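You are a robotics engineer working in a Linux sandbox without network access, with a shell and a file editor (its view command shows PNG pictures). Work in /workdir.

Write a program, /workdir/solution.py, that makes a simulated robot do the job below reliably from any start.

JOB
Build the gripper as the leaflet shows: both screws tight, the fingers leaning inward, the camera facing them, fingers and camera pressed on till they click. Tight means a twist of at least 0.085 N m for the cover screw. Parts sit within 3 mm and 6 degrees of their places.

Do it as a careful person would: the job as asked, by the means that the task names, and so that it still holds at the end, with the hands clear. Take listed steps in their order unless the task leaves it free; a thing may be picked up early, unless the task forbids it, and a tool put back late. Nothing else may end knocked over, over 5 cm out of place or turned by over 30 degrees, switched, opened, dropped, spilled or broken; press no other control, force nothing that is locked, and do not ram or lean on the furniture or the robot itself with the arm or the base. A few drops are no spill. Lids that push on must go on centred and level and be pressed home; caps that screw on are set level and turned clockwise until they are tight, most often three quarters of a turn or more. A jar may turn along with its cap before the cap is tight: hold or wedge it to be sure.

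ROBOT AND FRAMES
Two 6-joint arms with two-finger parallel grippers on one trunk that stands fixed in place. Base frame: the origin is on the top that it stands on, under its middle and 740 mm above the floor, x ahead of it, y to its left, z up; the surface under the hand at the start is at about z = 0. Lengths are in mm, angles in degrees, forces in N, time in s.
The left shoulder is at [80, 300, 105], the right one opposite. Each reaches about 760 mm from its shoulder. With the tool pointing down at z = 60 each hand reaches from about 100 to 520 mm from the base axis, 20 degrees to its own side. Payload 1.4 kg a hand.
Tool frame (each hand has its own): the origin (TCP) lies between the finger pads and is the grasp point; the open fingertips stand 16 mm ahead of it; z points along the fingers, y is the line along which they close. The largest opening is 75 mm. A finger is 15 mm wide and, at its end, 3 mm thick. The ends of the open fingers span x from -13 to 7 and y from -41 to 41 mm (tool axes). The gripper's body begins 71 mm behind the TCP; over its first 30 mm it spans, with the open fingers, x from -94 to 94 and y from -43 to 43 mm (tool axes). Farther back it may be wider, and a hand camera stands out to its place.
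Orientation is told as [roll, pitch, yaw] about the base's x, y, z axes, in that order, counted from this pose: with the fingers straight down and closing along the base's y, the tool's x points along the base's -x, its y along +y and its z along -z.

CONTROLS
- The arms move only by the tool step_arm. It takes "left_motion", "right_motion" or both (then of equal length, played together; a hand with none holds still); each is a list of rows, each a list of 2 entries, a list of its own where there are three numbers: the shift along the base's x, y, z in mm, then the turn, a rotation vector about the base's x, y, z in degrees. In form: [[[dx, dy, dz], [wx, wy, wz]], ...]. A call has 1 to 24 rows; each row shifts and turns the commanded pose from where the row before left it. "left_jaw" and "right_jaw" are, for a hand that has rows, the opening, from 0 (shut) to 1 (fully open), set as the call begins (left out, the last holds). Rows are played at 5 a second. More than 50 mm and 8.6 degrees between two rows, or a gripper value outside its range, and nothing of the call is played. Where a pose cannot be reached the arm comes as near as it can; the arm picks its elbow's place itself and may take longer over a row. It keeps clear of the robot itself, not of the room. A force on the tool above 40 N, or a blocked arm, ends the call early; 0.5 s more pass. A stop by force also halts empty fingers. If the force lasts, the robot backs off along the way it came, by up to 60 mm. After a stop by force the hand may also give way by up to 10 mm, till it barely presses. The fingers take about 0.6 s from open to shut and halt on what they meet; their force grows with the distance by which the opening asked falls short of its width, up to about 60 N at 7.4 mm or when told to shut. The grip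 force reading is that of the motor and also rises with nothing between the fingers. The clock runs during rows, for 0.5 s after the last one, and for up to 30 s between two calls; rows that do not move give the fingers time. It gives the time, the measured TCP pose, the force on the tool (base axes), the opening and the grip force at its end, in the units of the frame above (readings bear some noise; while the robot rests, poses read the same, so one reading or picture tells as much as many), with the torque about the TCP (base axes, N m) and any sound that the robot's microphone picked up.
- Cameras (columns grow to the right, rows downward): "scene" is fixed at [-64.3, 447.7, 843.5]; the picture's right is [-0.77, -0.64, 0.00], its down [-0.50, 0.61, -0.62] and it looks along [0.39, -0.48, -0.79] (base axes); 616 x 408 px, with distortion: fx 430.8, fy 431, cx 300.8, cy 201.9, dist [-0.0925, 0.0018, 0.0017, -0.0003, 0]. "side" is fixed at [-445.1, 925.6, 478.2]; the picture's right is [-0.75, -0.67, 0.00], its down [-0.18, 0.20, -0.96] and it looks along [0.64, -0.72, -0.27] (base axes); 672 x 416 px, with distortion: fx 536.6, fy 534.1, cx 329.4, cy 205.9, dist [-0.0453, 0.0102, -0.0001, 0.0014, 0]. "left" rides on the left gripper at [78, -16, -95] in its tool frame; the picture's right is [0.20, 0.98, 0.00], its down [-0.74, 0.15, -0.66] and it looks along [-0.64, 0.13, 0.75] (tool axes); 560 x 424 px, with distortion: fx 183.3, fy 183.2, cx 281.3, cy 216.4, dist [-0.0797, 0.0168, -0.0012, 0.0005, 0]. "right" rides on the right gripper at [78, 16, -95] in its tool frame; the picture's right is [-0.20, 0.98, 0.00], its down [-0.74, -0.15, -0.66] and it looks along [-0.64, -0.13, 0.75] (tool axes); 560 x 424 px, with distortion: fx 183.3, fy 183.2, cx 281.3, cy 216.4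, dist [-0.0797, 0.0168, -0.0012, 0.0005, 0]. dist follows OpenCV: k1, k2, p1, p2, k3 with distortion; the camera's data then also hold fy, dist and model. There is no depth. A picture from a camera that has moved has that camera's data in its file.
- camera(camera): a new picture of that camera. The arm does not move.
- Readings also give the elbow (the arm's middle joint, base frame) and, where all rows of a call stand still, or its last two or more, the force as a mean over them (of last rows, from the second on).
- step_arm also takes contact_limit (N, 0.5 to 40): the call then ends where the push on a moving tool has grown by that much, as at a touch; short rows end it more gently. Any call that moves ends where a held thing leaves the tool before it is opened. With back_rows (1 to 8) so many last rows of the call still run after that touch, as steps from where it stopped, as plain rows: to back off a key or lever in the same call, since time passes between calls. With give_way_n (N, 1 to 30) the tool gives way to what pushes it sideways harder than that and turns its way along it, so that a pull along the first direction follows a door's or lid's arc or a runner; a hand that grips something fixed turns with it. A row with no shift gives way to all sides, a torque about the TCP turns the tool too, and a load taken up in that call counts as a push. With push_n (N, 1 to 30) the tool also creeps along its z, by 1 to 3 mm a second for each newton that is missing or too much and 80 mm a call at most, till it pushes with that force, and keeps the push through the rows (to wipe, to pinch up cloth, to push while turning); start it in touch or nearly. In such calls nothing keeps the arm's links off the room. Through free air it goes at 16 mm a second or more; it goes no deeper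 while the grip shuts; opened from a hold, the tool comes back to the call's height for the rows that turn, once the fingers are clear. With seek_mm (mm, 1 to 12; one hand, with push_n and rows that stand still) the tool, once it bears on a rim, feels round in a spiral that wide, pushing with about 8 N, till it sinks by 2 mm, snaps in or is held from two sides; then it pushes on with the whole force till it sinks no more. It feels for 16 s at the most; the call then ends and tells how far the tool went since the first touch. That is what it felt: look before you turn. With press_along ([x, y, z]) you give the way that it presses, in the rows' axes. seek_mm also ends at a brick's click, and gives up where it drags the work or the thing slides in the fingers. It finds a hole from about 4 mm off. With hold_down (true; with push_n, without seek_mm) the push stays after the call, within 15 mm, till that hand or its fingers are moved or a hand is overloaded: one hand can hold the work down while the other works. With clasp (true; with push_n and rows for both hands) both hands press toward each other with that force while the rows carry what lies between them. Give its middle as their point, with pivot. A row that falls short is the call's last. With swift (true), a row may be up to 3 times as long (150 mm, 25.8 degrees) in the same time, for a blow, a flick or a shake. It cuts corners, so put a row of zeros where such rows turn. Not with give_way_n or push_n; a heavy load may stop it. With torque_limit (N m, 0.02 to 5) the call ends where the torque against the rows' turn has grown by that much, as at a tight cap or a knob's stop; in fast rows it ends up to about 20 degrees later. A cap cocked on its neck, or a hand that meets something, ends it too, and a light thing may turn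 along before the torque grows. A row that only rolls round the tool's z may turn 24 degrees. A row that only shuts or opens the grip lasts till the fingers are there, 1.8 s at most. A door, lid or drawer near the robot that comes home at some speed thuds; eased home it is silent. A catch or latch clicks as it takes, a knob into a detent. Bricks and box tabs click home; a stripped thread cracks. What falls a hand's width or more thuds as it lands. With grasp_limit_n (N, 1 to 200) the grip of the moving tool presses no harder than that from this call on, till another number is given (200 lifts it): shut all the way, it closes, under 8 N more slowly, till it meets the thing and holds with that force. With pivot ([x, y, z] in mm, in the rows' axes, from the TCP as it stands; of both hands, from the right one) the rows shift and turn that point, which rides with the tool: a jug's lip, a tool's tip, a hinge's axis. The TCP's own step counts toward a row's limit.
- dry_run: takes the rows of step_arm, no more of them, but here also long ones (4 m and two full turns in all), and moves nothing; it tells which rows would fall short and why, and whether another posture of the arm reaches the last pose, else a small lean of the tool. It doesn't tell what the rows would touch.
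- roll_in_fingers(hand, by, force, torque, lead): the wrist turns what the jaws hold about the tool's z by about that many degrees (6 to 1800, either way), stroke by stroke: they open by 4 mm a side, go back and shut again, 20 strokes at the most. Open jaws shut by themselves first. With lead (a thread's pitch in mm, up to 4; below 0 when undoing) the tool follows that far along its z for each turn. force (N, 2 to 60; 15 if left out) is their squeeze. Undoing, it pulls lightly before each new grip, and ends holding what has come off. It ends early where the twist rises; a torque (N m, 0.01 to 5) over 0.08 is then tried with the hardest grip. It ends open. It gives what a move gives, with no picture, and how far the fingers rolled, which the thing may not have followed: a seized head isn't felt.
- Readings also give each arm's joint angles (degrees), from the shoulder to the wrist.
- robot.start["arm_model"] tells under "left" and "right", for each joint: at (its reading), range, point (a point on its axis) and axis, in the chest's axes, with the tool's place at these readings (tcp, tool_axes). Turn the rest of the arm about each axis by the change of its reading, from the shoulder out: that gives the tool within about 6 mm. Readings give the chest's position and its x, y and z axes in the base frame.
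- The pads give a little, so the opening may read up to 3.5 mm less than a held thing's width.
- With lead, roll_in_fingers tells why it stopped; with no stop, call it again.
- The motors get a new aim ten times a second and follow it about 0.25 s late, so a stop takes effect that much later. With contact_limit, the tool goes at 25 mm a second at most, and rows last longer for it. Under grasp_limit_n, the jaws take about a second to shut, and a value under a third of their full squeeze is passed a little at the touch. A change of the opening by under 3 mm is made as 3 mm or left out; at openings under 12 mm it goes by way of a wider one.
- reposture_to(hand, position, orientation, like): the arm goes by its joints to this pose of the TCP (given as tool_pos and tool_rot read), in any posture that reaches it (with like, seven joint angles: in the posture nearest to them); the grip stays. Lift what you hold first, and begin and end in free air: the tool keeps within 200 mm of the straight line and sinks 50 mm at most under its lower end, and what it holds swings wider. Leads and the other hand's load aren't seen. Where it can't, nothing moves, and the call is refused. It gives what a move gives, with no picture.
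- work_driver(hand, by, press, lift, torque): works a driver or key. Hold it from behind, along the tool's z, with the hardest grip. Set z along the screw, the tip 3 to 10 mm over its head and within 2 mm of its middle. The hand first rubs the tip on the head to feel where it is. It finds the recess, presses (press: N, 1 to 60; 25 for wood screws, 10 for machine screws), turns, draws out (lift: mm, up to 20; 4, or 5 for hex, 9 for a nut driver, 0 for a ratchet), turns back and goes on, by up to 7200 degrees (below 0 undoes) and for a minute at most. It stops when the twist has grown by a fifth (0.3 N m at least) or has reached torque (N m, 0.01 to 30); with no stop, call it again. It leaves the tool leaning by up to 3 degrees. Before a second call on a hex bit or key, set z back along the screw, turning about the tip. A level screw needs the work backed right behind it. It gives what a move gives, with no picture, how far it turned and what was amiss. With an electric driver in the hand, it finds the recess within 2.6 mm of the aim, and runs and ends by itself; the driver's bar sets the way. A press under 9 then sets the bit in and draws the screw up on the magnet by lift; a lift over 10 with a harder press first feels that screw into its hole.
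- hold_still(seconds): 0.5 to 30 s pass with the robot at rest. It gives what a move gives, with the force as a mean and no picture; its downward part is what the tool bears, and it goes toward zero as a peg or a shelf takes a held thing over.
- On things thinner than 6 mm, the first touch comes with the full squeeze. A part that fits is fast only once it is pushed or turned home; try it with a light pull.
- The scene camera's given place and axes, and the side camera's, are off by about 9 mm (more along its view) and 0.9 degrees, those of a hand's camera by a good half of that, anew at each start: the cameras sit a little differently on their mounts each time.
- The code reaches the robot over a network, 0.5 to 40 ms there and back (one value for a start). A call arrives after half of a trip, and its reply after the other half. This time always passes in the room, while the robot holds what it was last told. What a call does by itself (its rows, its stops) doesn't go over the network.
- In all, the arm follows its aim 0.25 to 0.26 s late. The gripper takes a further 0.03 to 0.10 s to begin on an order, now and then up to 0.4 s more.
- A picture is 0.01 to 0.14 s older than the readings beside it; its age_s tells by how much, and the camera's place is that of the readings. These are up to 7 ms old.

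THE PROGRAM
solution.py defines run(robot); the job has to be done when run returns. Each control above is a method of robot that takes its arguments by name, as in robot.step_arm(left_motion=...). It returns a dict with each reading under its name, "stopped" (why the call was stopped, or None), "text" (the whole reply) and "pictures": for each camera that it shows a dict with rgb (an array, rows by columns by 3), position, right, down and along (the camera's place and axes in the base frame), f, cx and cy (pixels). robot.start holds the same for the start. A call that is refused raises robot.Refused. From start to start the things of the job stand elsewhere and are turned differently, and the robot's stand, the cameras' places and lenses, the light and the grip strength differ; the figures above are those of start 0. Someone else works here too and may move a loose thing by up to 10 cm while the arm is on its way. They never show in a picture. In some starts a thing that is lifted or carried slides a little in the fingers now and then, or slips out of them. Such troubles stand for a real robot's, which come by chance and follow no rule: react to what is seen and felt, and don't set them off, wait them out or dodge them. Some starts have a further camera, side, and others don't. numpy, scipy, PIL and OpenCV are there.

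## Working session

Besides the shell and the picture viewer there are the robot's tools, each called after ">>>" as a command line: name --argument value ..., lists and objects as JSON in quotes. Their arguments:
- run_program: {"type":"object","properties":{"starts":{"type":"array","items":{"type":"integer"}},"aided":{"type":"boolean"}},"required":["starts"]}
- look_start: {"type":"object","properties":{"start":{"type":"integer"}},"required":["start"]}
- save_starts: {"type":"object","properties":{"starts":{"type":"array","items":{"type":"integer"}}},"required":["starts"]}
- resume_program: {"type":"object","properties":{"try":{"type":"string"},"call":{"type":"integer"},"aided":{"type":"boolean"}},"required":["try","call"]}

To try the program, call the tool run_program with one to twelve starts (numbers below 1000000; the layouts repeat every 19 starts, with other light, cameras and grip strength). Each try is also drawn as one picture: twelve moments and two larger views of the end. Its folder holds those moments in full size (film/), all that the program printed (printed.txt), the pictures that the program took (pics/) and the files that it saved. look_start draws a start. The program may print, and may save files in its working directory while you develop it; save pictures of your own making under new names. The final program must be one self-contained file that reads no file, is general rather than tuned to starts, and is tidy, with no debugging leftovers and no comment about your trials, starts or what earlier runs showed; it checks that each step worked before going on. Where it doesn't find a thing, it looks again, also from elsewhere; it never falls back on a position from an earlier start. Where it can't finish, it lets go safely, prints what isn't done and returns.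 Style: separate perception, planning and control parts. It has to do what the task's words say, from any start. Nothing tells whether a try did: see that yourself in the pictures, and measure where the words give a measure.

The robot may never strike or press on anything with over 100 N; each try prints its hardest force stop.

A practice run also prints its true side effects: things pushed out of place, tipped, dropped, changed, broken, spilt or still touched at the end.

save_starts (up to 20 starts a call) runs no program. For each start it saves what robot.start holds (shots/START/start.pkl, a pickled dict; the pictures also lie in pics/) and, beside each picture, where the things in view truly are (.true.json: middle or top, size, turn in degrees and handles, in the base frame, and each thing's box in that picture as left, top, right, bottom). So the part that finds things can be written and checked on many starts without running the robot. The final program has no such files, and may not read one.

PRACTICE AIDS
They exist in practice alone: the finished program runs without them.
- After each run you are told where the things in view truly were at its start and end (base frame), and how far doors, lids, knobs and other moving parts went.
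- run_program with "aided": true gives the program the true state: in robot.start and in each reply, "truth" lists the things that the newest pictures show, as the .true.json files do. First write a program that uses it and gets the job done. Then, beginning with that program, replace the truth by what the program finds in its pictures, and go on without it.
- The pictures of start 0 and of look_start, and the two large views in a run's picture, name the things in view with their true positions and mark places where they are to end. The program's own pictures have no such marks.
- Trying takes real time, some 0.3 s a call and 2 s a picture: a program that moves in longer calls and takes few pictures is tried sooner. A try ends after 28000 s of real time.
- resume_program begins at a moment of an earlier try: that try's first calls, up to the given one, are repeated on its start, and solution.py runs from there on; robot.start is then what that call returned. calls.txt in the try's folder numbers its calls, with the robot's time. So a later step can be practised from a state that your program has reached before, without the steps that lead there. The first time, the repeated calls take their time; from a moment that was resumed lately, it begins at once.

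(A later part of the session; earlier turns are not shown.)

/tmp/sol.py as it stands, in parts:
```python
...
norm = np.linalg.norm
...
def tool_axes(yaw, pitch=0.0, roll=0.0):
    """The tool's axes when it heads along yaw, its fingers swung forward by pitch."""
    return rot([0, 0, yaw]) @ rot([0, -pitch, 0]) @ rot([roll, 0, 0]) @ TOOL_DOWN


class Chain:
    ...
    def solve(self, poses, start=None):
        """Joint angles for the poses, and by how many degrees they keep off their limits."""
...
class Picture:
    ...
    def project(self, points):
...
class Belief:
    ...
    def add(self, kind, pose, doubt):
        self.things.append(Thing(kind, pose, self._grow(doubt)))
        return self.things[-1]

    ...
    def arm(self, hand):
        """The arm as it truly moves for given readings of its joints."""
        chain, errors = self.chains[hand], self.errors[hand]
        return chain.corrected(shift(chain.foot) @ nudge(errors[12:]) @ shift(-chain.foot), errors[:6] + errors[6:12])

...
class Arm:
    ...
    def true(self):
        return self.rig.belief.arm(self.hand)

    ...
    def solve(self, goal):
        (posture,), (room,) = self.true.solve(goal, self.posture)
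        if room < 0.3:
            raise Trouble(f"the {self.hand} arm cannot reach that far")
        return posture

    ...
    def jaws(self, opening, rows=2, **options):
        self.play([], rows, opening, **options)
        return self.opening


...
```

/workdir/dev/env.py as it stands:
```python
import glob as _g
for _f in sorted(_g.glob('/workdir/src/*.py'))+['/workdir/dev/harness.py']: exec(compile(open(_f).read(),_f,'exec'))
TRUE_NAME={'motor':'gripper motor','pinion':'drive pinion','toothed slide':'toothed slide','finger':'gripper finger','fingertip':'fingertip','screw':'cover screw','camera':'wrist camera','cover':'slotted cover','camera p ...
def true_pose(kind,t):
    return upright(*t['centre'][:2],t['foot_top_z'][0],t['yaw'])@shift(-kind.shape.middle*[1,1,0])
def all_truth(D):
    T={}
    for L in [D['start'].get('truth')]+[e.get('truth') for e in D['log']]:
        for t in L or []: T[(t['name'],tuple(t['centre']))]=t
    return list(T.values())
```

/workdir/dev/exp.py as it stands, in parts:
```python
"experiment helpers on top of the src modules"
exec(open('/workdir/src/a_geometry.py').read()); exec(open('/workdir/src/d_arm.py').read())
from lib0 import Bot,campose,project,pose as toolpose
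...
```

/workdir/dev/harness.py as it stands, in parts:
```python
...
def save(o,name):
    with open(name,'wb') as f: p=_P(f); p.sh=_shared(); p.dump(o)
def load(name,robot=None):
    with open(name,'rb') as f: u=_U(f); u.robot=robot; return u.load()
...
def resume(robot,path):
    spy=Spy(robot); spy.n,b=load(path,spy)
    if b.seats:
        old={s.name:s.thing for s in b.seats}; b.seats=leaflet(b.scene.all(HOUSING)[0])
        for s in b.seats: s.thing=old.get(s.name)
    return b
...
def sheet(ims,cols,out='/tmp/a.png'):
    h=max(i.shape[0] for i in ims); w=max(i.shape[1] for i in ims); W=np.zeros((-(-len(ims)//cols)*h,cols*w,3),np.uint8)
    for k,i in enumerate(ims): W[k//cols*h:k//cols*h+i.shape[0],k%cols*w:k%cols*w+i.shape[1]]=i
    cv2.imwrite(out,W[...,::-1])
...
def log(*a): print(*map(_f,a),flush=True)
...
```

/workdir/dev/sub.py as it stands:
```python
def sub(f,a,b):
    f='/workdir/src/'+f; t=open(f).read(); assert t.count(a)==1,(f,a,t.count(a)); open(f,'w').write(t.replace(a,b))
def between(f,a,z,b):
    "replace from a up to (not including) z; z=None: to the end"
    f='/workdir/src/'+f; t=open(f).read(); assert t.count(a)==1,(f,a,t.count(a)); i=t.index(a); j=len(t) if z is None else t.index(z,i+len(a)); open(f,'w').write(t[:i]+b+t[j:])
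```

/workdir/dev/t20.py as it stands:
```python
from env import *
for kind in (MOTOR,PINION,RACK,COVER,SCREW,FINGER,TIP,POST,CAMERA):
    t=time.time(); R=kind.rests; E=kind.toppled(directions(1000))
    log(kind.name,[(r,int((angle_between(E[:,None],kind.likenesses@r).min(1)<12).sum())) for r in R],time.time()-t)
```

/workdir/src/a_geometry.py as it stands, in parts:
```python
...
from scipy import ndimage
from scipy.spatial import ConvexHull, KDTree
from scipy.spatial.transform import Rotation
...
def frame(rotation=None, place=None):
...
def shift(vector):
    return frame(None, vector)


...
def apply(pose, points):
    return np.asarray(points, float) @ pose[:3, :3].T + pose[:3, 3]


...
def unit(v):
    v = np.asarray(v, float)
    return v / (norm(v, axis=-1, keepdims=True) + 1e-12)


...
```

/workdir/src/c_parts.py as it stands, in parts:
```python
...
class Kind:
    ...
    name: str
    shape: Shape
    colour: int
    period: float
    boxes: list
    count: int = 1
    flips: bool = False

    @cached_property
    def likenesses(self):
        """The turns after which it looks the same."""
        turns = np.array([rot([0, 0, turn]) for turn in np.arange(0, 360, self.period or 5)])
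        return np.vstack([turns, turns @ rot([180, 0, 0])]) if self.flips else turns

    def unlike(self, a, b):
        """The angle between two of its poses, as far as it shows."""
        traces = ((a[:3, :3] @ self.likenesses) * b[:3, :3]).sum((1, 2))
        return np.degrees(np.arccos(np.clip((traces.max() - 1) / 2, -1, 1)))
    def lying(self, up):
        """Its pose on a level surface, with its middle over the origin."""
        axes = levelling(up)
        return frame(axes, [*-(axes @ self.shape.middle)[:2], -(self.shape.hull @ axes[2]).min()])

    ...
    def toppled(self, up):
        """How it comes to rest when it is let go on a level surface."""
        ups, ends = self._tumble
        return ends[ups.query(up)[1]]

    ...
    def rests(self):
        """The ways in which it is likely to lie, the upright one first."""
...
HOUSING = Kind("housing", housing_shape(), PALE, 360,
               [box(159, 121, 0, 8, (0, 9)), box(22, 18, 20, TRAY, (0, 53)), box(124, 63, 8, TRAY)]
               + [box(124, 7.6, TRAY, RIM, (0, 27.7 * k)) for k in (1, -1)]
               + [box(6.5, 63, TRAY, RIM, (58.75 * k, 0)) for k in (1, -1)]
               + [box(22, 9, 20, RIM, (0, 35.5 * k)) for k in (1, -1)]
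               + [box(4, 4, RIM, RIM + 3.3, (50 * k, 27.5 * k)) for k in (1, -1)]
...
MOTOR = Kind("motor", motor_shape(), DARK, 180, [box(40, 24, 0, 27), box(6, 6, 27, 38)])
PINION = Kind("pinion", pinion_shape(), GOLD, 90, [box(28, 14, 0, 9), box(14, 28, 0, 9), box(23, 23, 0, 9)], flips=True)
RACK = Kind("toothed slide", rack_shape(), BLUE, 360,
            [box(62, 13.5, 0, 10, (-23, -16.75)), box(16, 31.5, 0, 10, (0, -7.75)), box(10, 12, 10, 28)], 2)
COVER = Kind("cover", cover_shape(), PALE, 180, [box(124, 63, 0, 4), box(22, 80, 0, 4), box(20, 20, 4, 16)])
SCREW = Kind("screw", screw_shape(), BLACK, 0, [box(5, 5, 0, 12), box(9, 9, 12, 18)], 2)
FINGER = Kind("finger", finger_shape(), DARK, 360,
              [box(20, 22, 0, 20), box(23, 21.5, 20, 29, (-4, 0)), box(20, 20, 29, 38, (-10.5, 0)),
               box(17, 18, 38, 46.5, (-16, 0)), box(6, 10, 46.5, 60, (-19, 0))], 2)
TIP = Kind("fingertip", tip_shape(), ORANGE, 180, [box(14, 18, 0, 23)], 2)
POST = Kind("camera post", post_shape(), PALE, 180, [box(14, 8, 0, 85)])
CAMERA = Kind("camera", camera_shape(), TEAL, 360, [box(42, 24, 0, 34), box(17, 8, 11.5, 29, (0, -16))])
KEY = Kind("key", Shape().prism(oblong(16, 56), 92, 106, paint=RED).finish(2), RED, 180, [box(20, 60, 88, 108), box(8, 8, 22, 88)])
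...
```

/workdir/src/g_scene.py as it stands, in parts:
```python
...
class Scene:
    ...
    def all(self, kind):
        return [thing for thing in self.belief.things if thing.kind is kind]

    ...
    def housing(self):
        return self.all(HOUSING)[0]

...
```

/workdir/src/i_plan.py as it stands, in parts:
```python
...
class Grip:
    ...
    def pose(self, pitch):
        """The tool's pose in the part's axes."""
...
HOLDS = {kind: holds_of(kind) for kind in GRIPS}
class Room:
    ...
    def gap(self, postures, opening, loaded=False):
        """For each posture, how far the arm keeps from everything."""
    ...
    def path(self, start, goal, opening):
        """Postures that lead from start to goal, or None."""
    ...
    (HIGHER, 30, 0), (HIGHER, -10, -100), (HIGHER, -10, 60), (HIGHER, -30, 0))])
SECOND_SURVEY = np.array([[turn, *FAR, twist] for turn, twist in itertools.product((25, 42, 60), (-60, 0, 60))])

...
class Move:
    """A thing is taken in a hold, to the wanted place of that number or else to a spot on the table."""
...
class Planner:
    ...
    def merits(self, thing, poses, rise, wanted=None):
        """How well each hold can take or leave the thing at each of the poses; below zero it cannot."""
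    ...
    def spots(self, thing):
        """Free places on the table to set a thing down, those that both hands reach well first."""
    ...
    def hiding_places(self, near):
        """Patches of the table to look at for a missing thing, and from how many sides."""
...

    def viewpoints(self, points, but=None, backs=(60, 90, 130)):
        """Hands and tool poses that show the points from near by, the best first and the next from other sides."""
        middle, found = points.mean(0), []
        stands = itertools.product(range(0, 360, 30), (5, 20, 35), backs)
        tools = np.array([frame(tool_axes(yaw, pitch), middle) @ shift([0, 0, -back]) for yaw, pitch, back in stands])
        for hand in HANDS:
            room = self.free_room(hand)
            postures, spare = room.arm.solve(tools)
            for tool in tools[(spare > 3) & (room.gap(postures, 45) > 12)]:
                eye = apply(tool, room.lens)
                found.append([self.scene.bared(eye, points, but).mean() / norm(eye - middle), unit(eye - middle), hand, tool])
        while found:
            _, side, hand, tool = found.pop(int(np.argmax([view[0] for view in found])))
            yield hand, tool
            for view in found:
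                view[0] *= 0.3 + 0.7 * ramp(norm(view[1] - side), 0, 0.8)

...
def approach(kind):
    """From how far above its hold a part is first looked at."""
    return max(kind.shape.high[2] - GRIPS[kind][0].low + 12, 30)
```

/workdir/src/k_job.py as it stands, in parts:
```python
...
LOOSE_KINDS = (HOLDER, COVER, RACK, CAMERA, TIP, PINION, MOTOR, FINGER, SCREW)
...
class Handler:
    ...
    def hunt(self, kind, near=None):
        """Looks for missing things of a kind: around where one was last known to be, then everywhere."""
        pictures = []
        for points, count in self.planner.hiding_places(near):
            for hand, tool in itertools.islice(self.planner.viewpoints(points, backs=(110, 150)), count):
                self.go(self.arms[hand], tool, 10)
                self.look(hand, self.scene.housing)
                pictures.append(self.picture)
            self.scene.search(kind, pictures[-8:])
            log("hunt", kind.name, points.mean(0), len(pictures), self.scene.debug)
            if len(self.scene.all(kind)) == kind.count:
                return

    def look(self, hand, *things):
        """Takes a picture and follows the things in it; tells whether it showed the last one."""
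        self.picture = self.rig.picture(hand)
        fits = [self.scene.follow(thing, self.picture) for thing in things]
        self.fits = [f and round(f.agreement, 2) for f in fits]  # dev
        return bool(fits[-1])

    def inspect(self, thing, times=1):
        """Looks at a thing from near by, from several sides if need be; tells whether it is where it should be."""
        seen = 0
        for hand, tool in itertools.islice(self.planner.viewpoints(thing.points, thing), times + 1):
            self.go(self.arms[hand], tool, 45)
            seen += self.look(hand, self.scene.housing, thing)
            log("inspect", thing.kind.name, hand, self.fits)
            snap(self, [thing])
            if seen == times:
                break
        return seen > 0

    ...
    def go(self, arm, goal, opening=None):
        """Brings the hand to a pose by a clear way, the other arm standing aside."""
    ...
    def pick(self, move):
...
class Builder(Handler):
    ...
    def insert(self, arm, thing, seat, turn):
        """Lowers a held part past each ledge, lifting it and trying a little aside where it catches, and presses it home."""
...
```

```bash
cd /workdir/dev; python - <<'E'
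from sub import *
sub('a_geometry.py','import ConvexHull, KDTree','import ConvexHull')
between('c_parts.py','    @cached_property\n    def _tumble','    @cached_property\n    def rests','''    def toppled(self, ups):
        """How it comes to rest on a level surface, let go in each of these ways."""
        centre = np.average(np.mean(self.boxes, 1), 0, [np.prod(high - low) for low, high in self.boxes])
        levers = centre - self.shape.hull
        for step in np.geomspace(0.06, 0.004, 500):
            lever = levers[(ups @ levers.T).argmax(1)]
            ups = unit(ups - step * unit(lever - ups * (lever * ups).sum(1, keepdims=True)))
        return -self.shape.facets[(ups @ self.shape.facets.T).argmin(1)]

''')
E
python t20.py
```

```text
motor (([0.00 0.00 1.00],182),([0.00 -1.00 -0.00],555),([-1.00 -0.00 -0.00],181),([0.52 0.00 -0.86],80)) 0.13
pinion (([0.00 0.00 1.00],694),([-0.26 0.97 -0.00],177),([0.71 -0.71 0.00],85),([-0.87 0.50 -0.00],29)) 0.13
toothed slide (([0.00 0.00 1.00],325),([0.00 0.69 -0.72],287),([0.38 -0.93 -0.00],188),([-0.00 1.00 0.00],113),([-1.00 -0.00 -0.00],87)) 0.12
cover (([0.00 0.00 1.00],471),([0.00 0.00 -1.00],519)) 0.13
screw (([0.00 0.00 1.00],10),([-0.00 0.00 -1.00],89),([0.55 -0.82 0.17],901)) 0.15
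finger (([0.00 0.00 1.00],51),([-0.85 -0.00 -0.53],252),([-0.00 -0.99 -0.11],240),([-0.00 0.99 -0.11],239),([0.96 0.00 0.29],217)) 0.11
fingertip (([0.00 0.00 1.00],100),([-1.00 -0.00 -0.00],527),([-0.00 -1.00 -0.00],309),([-0.00 -0.00 -1.00],64)) 0.13
camera post (([0.00 0.00 1.00],4),([0.00 1.00 -0.00],645),([1.00 -0.00 0.00],348)) 0.10
camera (([0.00 0.00 1.00],140),([-0.00 -1.00 -0.00],253),([0.00 -0.00 -1.00],185),([0.00 0.82 0.58],105),([-1.00 0.00 0.00],90),([1.00 -0.00 0.00],90),([0.62 0.78 0.00],49),([-0.62 0.78 0.00],47),([-0.00 1.00 -0.00],41)) 0.14
```

```bash
cd /workdir/dev; python - <<'E'
from sub import *
sub('i_plan.py','''    def viewpoints(self, points, but=None, backs=(60, 90, 130)):
        """Hands and tool poses that show the points from near by, the best first and the next from other sides."""
        middle, found = points.mean(0), []
        stands = itertools.product(range(0, 360, 30), (5, 20, 35), backs)
        tools = np.array([frame(tool_axes(yaw, pitch), middle) @ shift([0, 0, -back]) for yaw, pitch, back in stands])
''','''    def viewpoints(self, points, targets, but=None):
        """Hands and poses that have the points at one of the targets in the tool's axes: the best, then those from other sides."""
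        middle, found = points.mean(0), []
        stands = itertools.product(range(0, 360, 30), (5, 22, 38), targets)
        tools = np.array([frame(tool_axes(yaw, pitch), middle) @ shift(-target) for yaw, pitch, target in stands])
''')
sub('i_plan.py','''SECOND_SURVEY = ''','''CLOSE_BY = np.array([[45, 0, 25], [35, 0, 48], [20, 0, 80], [10, 0, 125]])
FROM_AFAR = np.array([[35, 0, 110], [35, 0, 150]])
SECOND_SURVEY = ''')
sub('k_job.py','self.planner.viewpoints(points, backs=(110, 150))','self.planner.viewpoints(points, FROM_AFAR)')
sub('k_job.py','self.planner.viewpoints(thing.points, thing)','self.planner.viewpoints(thing.points, CLOSE_BY, thing)')
E
grep -h "== stock" ../runs/033_start*/printed.txt; cat > ../solution.py <<'E'
import sys; sys.path.insert(0,'/workdir/dev')
from env import *
def run(robot):
    s=[k for k in (0,2,4,5,8,18) if os.getcwd().endswith(f'start{k}')][0]
    b=resume(robot,f'/workdir/runs/033_start{s}/ck_stock.pkl'); S=b.scene; P=b.planner; rng=np.random.default_rng(s); out=[]
    for thing in [t for k in (SCREW,TIP,FINGER,CAMERA,POST,MOTOR,PINION,RACK,COVER) for t in S.all(k)]:
      try:
        kind=thing.kind; m=P.merits(thing,[thing.pose],approach(kind))[0]
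        if m.max()<0: continue
        hold=HOLDS[kind][m.argmax()]; arm=b.arms[hold.hand]
        b.pick(Move(1,thing,hold))
        spot=P.spots(thing)[rng.integers(3)]
        if rng.random()<0.25: spot=apply(S.housing.pose,[rng.uniform(-70,70),rng.uniform(-50,50),0])[:2]; z=130
        else: z=75
        for _ in range(50):
            goal=frame(tool_axes(rng.uniform(-60,60)+(-30 if hold.hand=='left' else 30),rng.choice([-35,55]),rng.uniform(-25,25)),[*spot,z+(40 if kind is POST else 0)+rng.uniform(0,30)])
            q,room=arm.true.solve(goal)
            if room[0]>3 and P.room(arm.hand).gap(q,75,True)[0]>10: break
        b.go(arm,goal); b.belief.things.remove(thing); b.move=None
        arm.jaws(arm.opening+15,8); near=(arm.pose@thing.pose)[:3,3]
        far=[]; T=[]
        points,count=next(P.hiding_places(near))
        for hand,tool in itertools.islice(P.viewpoints(points,FROM_AFAR),3):
            b.go(b.arms[hand],tool,10); b.look(hand,S.housing); far.append(b.picture); T+=b.rig.robot.truth or []
        T=[t for t in T if t['name']==TRUE_NAME[kind.name] and all(norm(apply(o.pose,kind.shape.middle)-t['centre'])>6 for o in S.all(kind))]
        if not T: log(kind.name,'not seen'); out.append((kind,near,far,[],None,copy.deepcopy(b.belief,{id(k):k for k in (HOUSING,KEY,POST,*LOOSE_KINDS)}))); continue
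        t=min(T,key=lambda t:norm(t['centre']-near)); log(kind.name,near,t)
        c=np.array(t['centre']); up=kind.rests[-1 if t['tilt']>20 else 0]
        ph=b.belief.add(kind,shift([*c[:2],max(t['foot_top_z'][0],0)])@kind.lying(up),np.eye(6)); close=[]
        for hand,tool in itertools.islice(P.viewpoints(ph.points,CLOSE_BY,ph),4):
            b.go(b.arms[hand],tool,45); b.look(hand,S.housing); close.append(b.picture)
        b.belief.things.remove(ph)
        out.append((kind,near,far,close,t,copy.deepcopy(b.belief,{id(k):k for k in (HOUSING,KEY,POST,*LOOSE_KINDS)})))
        b.belief.things.append(ph); ph.fitted=True
        save(out,'drops.pkl')
      except Trouble as e:
        log('trouble',e)
        if b.move: b.arms[b.move.hold.hand].jaws(70); b.belief.things.remove(b.move.thing); b.move=None
    save(out,'drops.pkl')
E
```

```text
== stock: call 48, t=88.7
== stock: call 72, t=172.7
== stock: call 48, t=88.9
== stock: call 49, t=88.8
== stock: call 48, t=88.9
== stock: call 48, t=89.1
```

>>> resume_program --try "033_start0" --call 48 --aided true

```text
start 0: the program ran to its end; ended at 1146 s after 472 calls; force stops 0; side effects: none; picture: runs/035_start0/film.png
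truly, at the start (base frame, mm): gripper motor middle [380.0, 358.0, 19.0], turned -7.0 degrees; drive pinion middle [140.0, 89.0, 5.0], turned -9.0 degrees; toothed slide middle [242.0, 30.0, 14.0], turned -165.0 degrees; toothed slide middle [410.0, 124.0, 14.0], turned -12.0 degrees; slotted cover middle [281.0, 237.0, 8.0], turned 162.0 degrees; fingertip middle [450.0, 7.0, 12.0], turned -83.0 degrees; fingertip middle [496.0, -232.0, 12.0], turned 116.0 degrees; camera post middle [389.0, -215.0, 47.0], turned -98.0 degrees; cover screw middle [368.0, -25.0, 17.0], turned -172.0 degrees; cover screw middle [327.0, -348.0, 9.0], turned 89.0 degrees; gripper finger middle [407.0, 221.0, 30.0], turned 158.0 degrees; gripper finger middle [252.0, -217.0, 30.0], turned 128.0 degrees; wrist camera middle [122.0, -187.0, 17.0], turned -36.0 degrees; t-handle hex key middle [382.0, -260.0, 57.0], turned -98.0 degrees; tool holder middle [391.0, -200.0, 13.0], turned -98.0 degrees; parts bin middle [605.0, 370.0, 63.0], turned -90.0 degrees
truly, at the end (base frame, mm): gripper motor middle [440.0, 294.0, 12.0], turned 16.0 degrees; drive pinion middle [181.0, 157.0, 10.0], turned -14.0 degrees; toothed slide middle [172.0, -59.0, 14.0], turned -8.0 degrees; toothed slide middle [239.0, -39.0, 14.0], turned 154.0 degrees; slotted cover middle [284.0, 361.0, 8.0], turned -164.0 degrees; fingertip middle [81.0, -26.0, 12.0], turned 100.0 degrees; fingertip middle [110.0, -145.0, 7.0], turned -21.0 degrees; camera post middle [201.0, 172.0, 4.0], turned -19.0 degrees; cover screw middle [140.0, -27.0, 4.0], turned -64.0 degrees; gripper finger middle [262.0, 101.0, 13.0], turned -27.0 degrees; gripper finger middle [208.0, -256.0, 12.0], turned -38.0 degrees; wrist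 camera middle [295.0, -111.0, 21.0], turned -59.0 degrees; t-handle hex key middle [382.0, -260.0, 57.0], turned -98.0 degrees; tool holder middle [391.0, -200.0, 13.0], turned -98.0 degrees; parts bin middle [605.0, 370.0, 63.0], turned -90.0 degrees; parts bin middle [605.0, 530.0, 63.0], turned -88.0 degrees
z': [-13.0, 37.0]}
over (0.83,0.78) False T[-0.5 1.3 0.0 y0 t0/0]
lifted [-0.47 -0.02 -0.20 -0.02 0.11 -0.01] (0.79) 21.30 T[-0.9 -0.3 -0.7 y0 t0/0]
finger [189.04 172.99 65.22] {'name': 'gripper finger', 'centre': [262.0, 101.0, 13.0], 'size': [34.0, 22.0, 60.0], 'yaw': -27.0, 'tilt': 86, 'foot_top_z': [-6.0, 33.0]}
over (None,0.89) False T[1.1 1.3 0.0 y0 t0/0]
lifted [-0.12 1.18 -0.40 -0.06 0.05 0.04] (0.89) 41.00 T[-1.2 0.6 -0.3 y0 t1/0]
camera [322.44 -53.67 130.21] {'name': 'wrist camera', 'centre': [295.0, -111.0, 21.0], 'size': [42.0, 32.0, 34.0], 'yaw': -59.0, 'tilt': 90, 'foot_top_z': [0.0, 42.0]}
inspect camera post right (0.84,0.86)
inspect camera post right (None,0.72)
over (0.86,0.89) True T[-0.2 0.9 0.4 y0 t0/0]
lifted [0.02 0.00 0.25 0.00 -0.25 0.00] (None) 6.80 T[-0.0 0.9 -0.7 y0 t0/0]
  ! 322 {'heard': 'thud'}
camera post [192.21 208.75 92.54] {'name': 'camera post', 'centre': [200.0, 172.0, 4.0], 'size': [14.0, 8.0, 85.0], 'yaw': -19.0, 'tilt': 90, 'foot_top_z': [0.0, 8.0]}
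over (0.63,0.76) False T[-0.8 -0.6 -0.0 y-1 t0/0]
lifted [0.12 0.07 -0.62 -0.02 -0.08 -0.00] (0.70) 23.20 T[-0.9 -0.2 -0.7 y-1 t0/0]
motor [452.64 250.26 54.39] {'name': 'gripper motor', 'centre': [440.0, 294.0, 12.0], 'size': [40.0, 24.0, 38.0], 'yaw': 16.0, 'tilt': 90, 'foot_top_z': [0.0, 24.0]}
over (0.86,0.80) False T[-1.1 -0.3 0.6 y0 t0/0]
lifted [0.12 0.10 -0.61 -0.08 0.30 -0.28] (0.78) 25.80 T[-1.3 -0.6 0.1 y0 t0/0]
pinion [156.53 91.21 87.42] {'name': 'drive pinion', 'centre': [181.0, 157.0, 10.0], 'size': [28.0, 28.0, 9.0], 'yaw': -14.0, 'tilt': 154, 'foot_top_z': [-1.0, 20.0]}
over (0.96,0.89) False T[0.2 -0.2 0.0 y-0 t0/0]
lifted [0.19 0.06 0.12 0.01 0.00 -0.06] (0.95) 11.00 T[-1.1 -0.5 0.1 y-0 t0/0]
toothed slide [212.31 31.54 73.81] {'name': 'toothed slide', 'centre': [172.0, -59.0, 14.0], 'size': [62.0, 32.0, 28.0], 'yaw': -8.0, 'tilt': 0, 'foot_top_z': [0.0, 28.0]}
over (0.90,0.91) False T[-0.4 0.3 0.0 y-0 t0/0]
lifted [0.40 0.00 0.41 0.02 -0.04 -0.08] (0.94) 11.00 T[-0.7 0.2 -0.2 y-0 t0/0]
toothed slide [197.41 20.17 72.92] {'name': 'toothed slide', 'centre': [239.0, -39.0, 14.0], 'size': [62.0, 32.0, 28.0], 'yaw': 154.0, 'tilt': 0, 'foot_top_z': [0.0, 28.0]}
over (0.74,0.90) False T[0.1 -0.3 0.0 y-0 t0/0]
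lifted [-0.13 -0.62 -0.54 -0.10 -0.09 0.19] (0.89) 20.50 T[-0.6 -1.0 -0.6 y-0 t0/0]
cover [272.82 333.92 71.26] {'name': 'slotted cover', 'centre': [284.0, 361.0, 8.0], 'size': [124.0, 80.0, 16.0], 'yaw': -164.0, 'tilt': 0, 'foot_top_z': [0.0, 16.0]}
```

```bash
cd /workdir/runs/035_start0; grep -v "^over\|^lifted\|^inspect" printed.txt | cut -c1-220; cd /workdir/dev; cat > t21.py <<'E'
from env import *
D=load(sys.argv[1]); ims=[]
def crop(p,c,half=40,size=210):
    c=apply(p.view,c); uv=p.project(c); r=half*p.focal[0]/c[2]; k=size/(2*r)
    M=np.array([[k,0,size/2-k*uv[0]],[0,k,size/2-k*uv[1]]])
    return cv2.warpAffine((255*(p.rgb/255)**.7).astype(np.uint8),M,(size,size),flags=cv2.INTER_CUBIC)
for kind,near,far,close,t,B in D[int(sys.argv[2]):int(sys.argv[3])]:
    if t: ims+=[crop(p,t['centre'],kind.shape.radius+12) for p in far+close]
sheet(ims,7)
E
python t21.py ../runs/035_start0/drops.pkl 0 7; cp /tmp/a.png /tmp/b.png; python t21.py ../runs/035_start0/drops.pkl 7 13
```

```text
screw [229.95 -55.62 75.80] {'name': 'cover screw', 'centre': [217.0, -103.0, 4.0], 'size': [10.0, 10.0, 18.0], 'yaw': -24.0, 'tilt': 78, 'foot_top_z': [-5.0, 13.0]}
screw [132.98 -30.35 74.46] {'name': 'cover screw', 'centre': [140.0, -27.0, 4.0], 'size': [10.0, 10.0, 18.0], 'yaw': -64.0, 'tilt': 78, 'foot_top_z': [-4.0, 12.0]}
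fingertip [219.06 -27.26 78.32] {'name': 'fingertip', 'centre': [110.0, -145.0, 7.0], 'size': [14.0, 18.0, 23.0], 'yaw': -21.0, 'tilt': 90, 'foot_top_z': [0.0, 14.0]}
fingertip [198.96 -55.16 85.14] {'name': 'fingertip', 'centre': [81.0, -26.0, 12.0], 'size': [14.0, 18.0, 23.0], 'yaw': 100.0, 'tilt': 0, 'foot_top_z': [0.0, 23.0]}
finger [286.90 -158.23 81.45] {'name': 'gripper finger', 'centre': [208.0, -256.0, 12.0], 'size': [34.0, 22.0, 60.0], 'yaw': -38.0, 'tilt': 73, 'foot_top_z': [-13.0, 37.0]}
finger [189.04 172.99 65.22] {'name': 'gripper finger', 'centre': [262.0, 101.0, 13.0], 'size': [34.0, 22.0, 60.0], 'yaw': -27.0, 'tilt': 86, 'foot_top_z': [-6.0, 33.0]}
camera [322.44 -53.67 130.21] {'name': 'wrist camera', 'centre': [295.0, -111.0, 21.0], 'size': [42.0, 32.0, 34.0], 'yaw': -59.0, 'tilt': 90, 'foot_top_z': [0.0, 42.0]}
  ! 322 {'heard': 'thud'}
camera post [192.21 208.75 92.54] {'name': 'camera post', 'centre': [200.0, 172.0, 4.0], 'size': [14.0, 8.0, 85.0], 'yaw': -19.0, 'tilt': 90, 'foot_top_z': [0.0, 8.0]}
motor [452.64 250.26 54.39] {'name': 'gripper motor', 'centre': [440.0, 294.0, 12.0], 'size': [40.0, 24.0, 38.0], 'yaw': 16.0, 'tilt': 90, 'foot_top_z': [0.0, 24.0]}
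pinion [156.53 91.21 87.42] {'name': 'drive pinion', 'centre': [181.0, 157.0, 10.0], 'size': [28.0, 28.0, 9.0], 'yaw': -14.0, 'tilt': 154, 'foot_top_z': [-1.0, 20.0]}
toothed slide [212.31 31.54 73.81] {'name': 'toothed slide', 'centre': [172.0, -59.0, 14.0], 'size': [62.0, 32.0, 28.0], 'yaw': -8.0, 'tilt': 0, 'foot_top_z': [0.0, 28.0]}
toothed slide [197.41 20.17 72.92] {'name': 'toothed slide', 'centre': [239.0, -39.0, 14.0], 'size': [62.0, 32.0, 28.0], 'yaw': 154.0, 'tilt': 0, 'foot_top_z': [0.0, 28.0]}
cover [272.82 333.92 71.26] {'name': 'slotted cover', 'centre': [284.0, 361.0, 8.0], 'size': [124.0, 80.0, 16.0], 'yaw': -164.0, 'tilt': 0, 'foot_top_z': [0.0, 16.0]}
```

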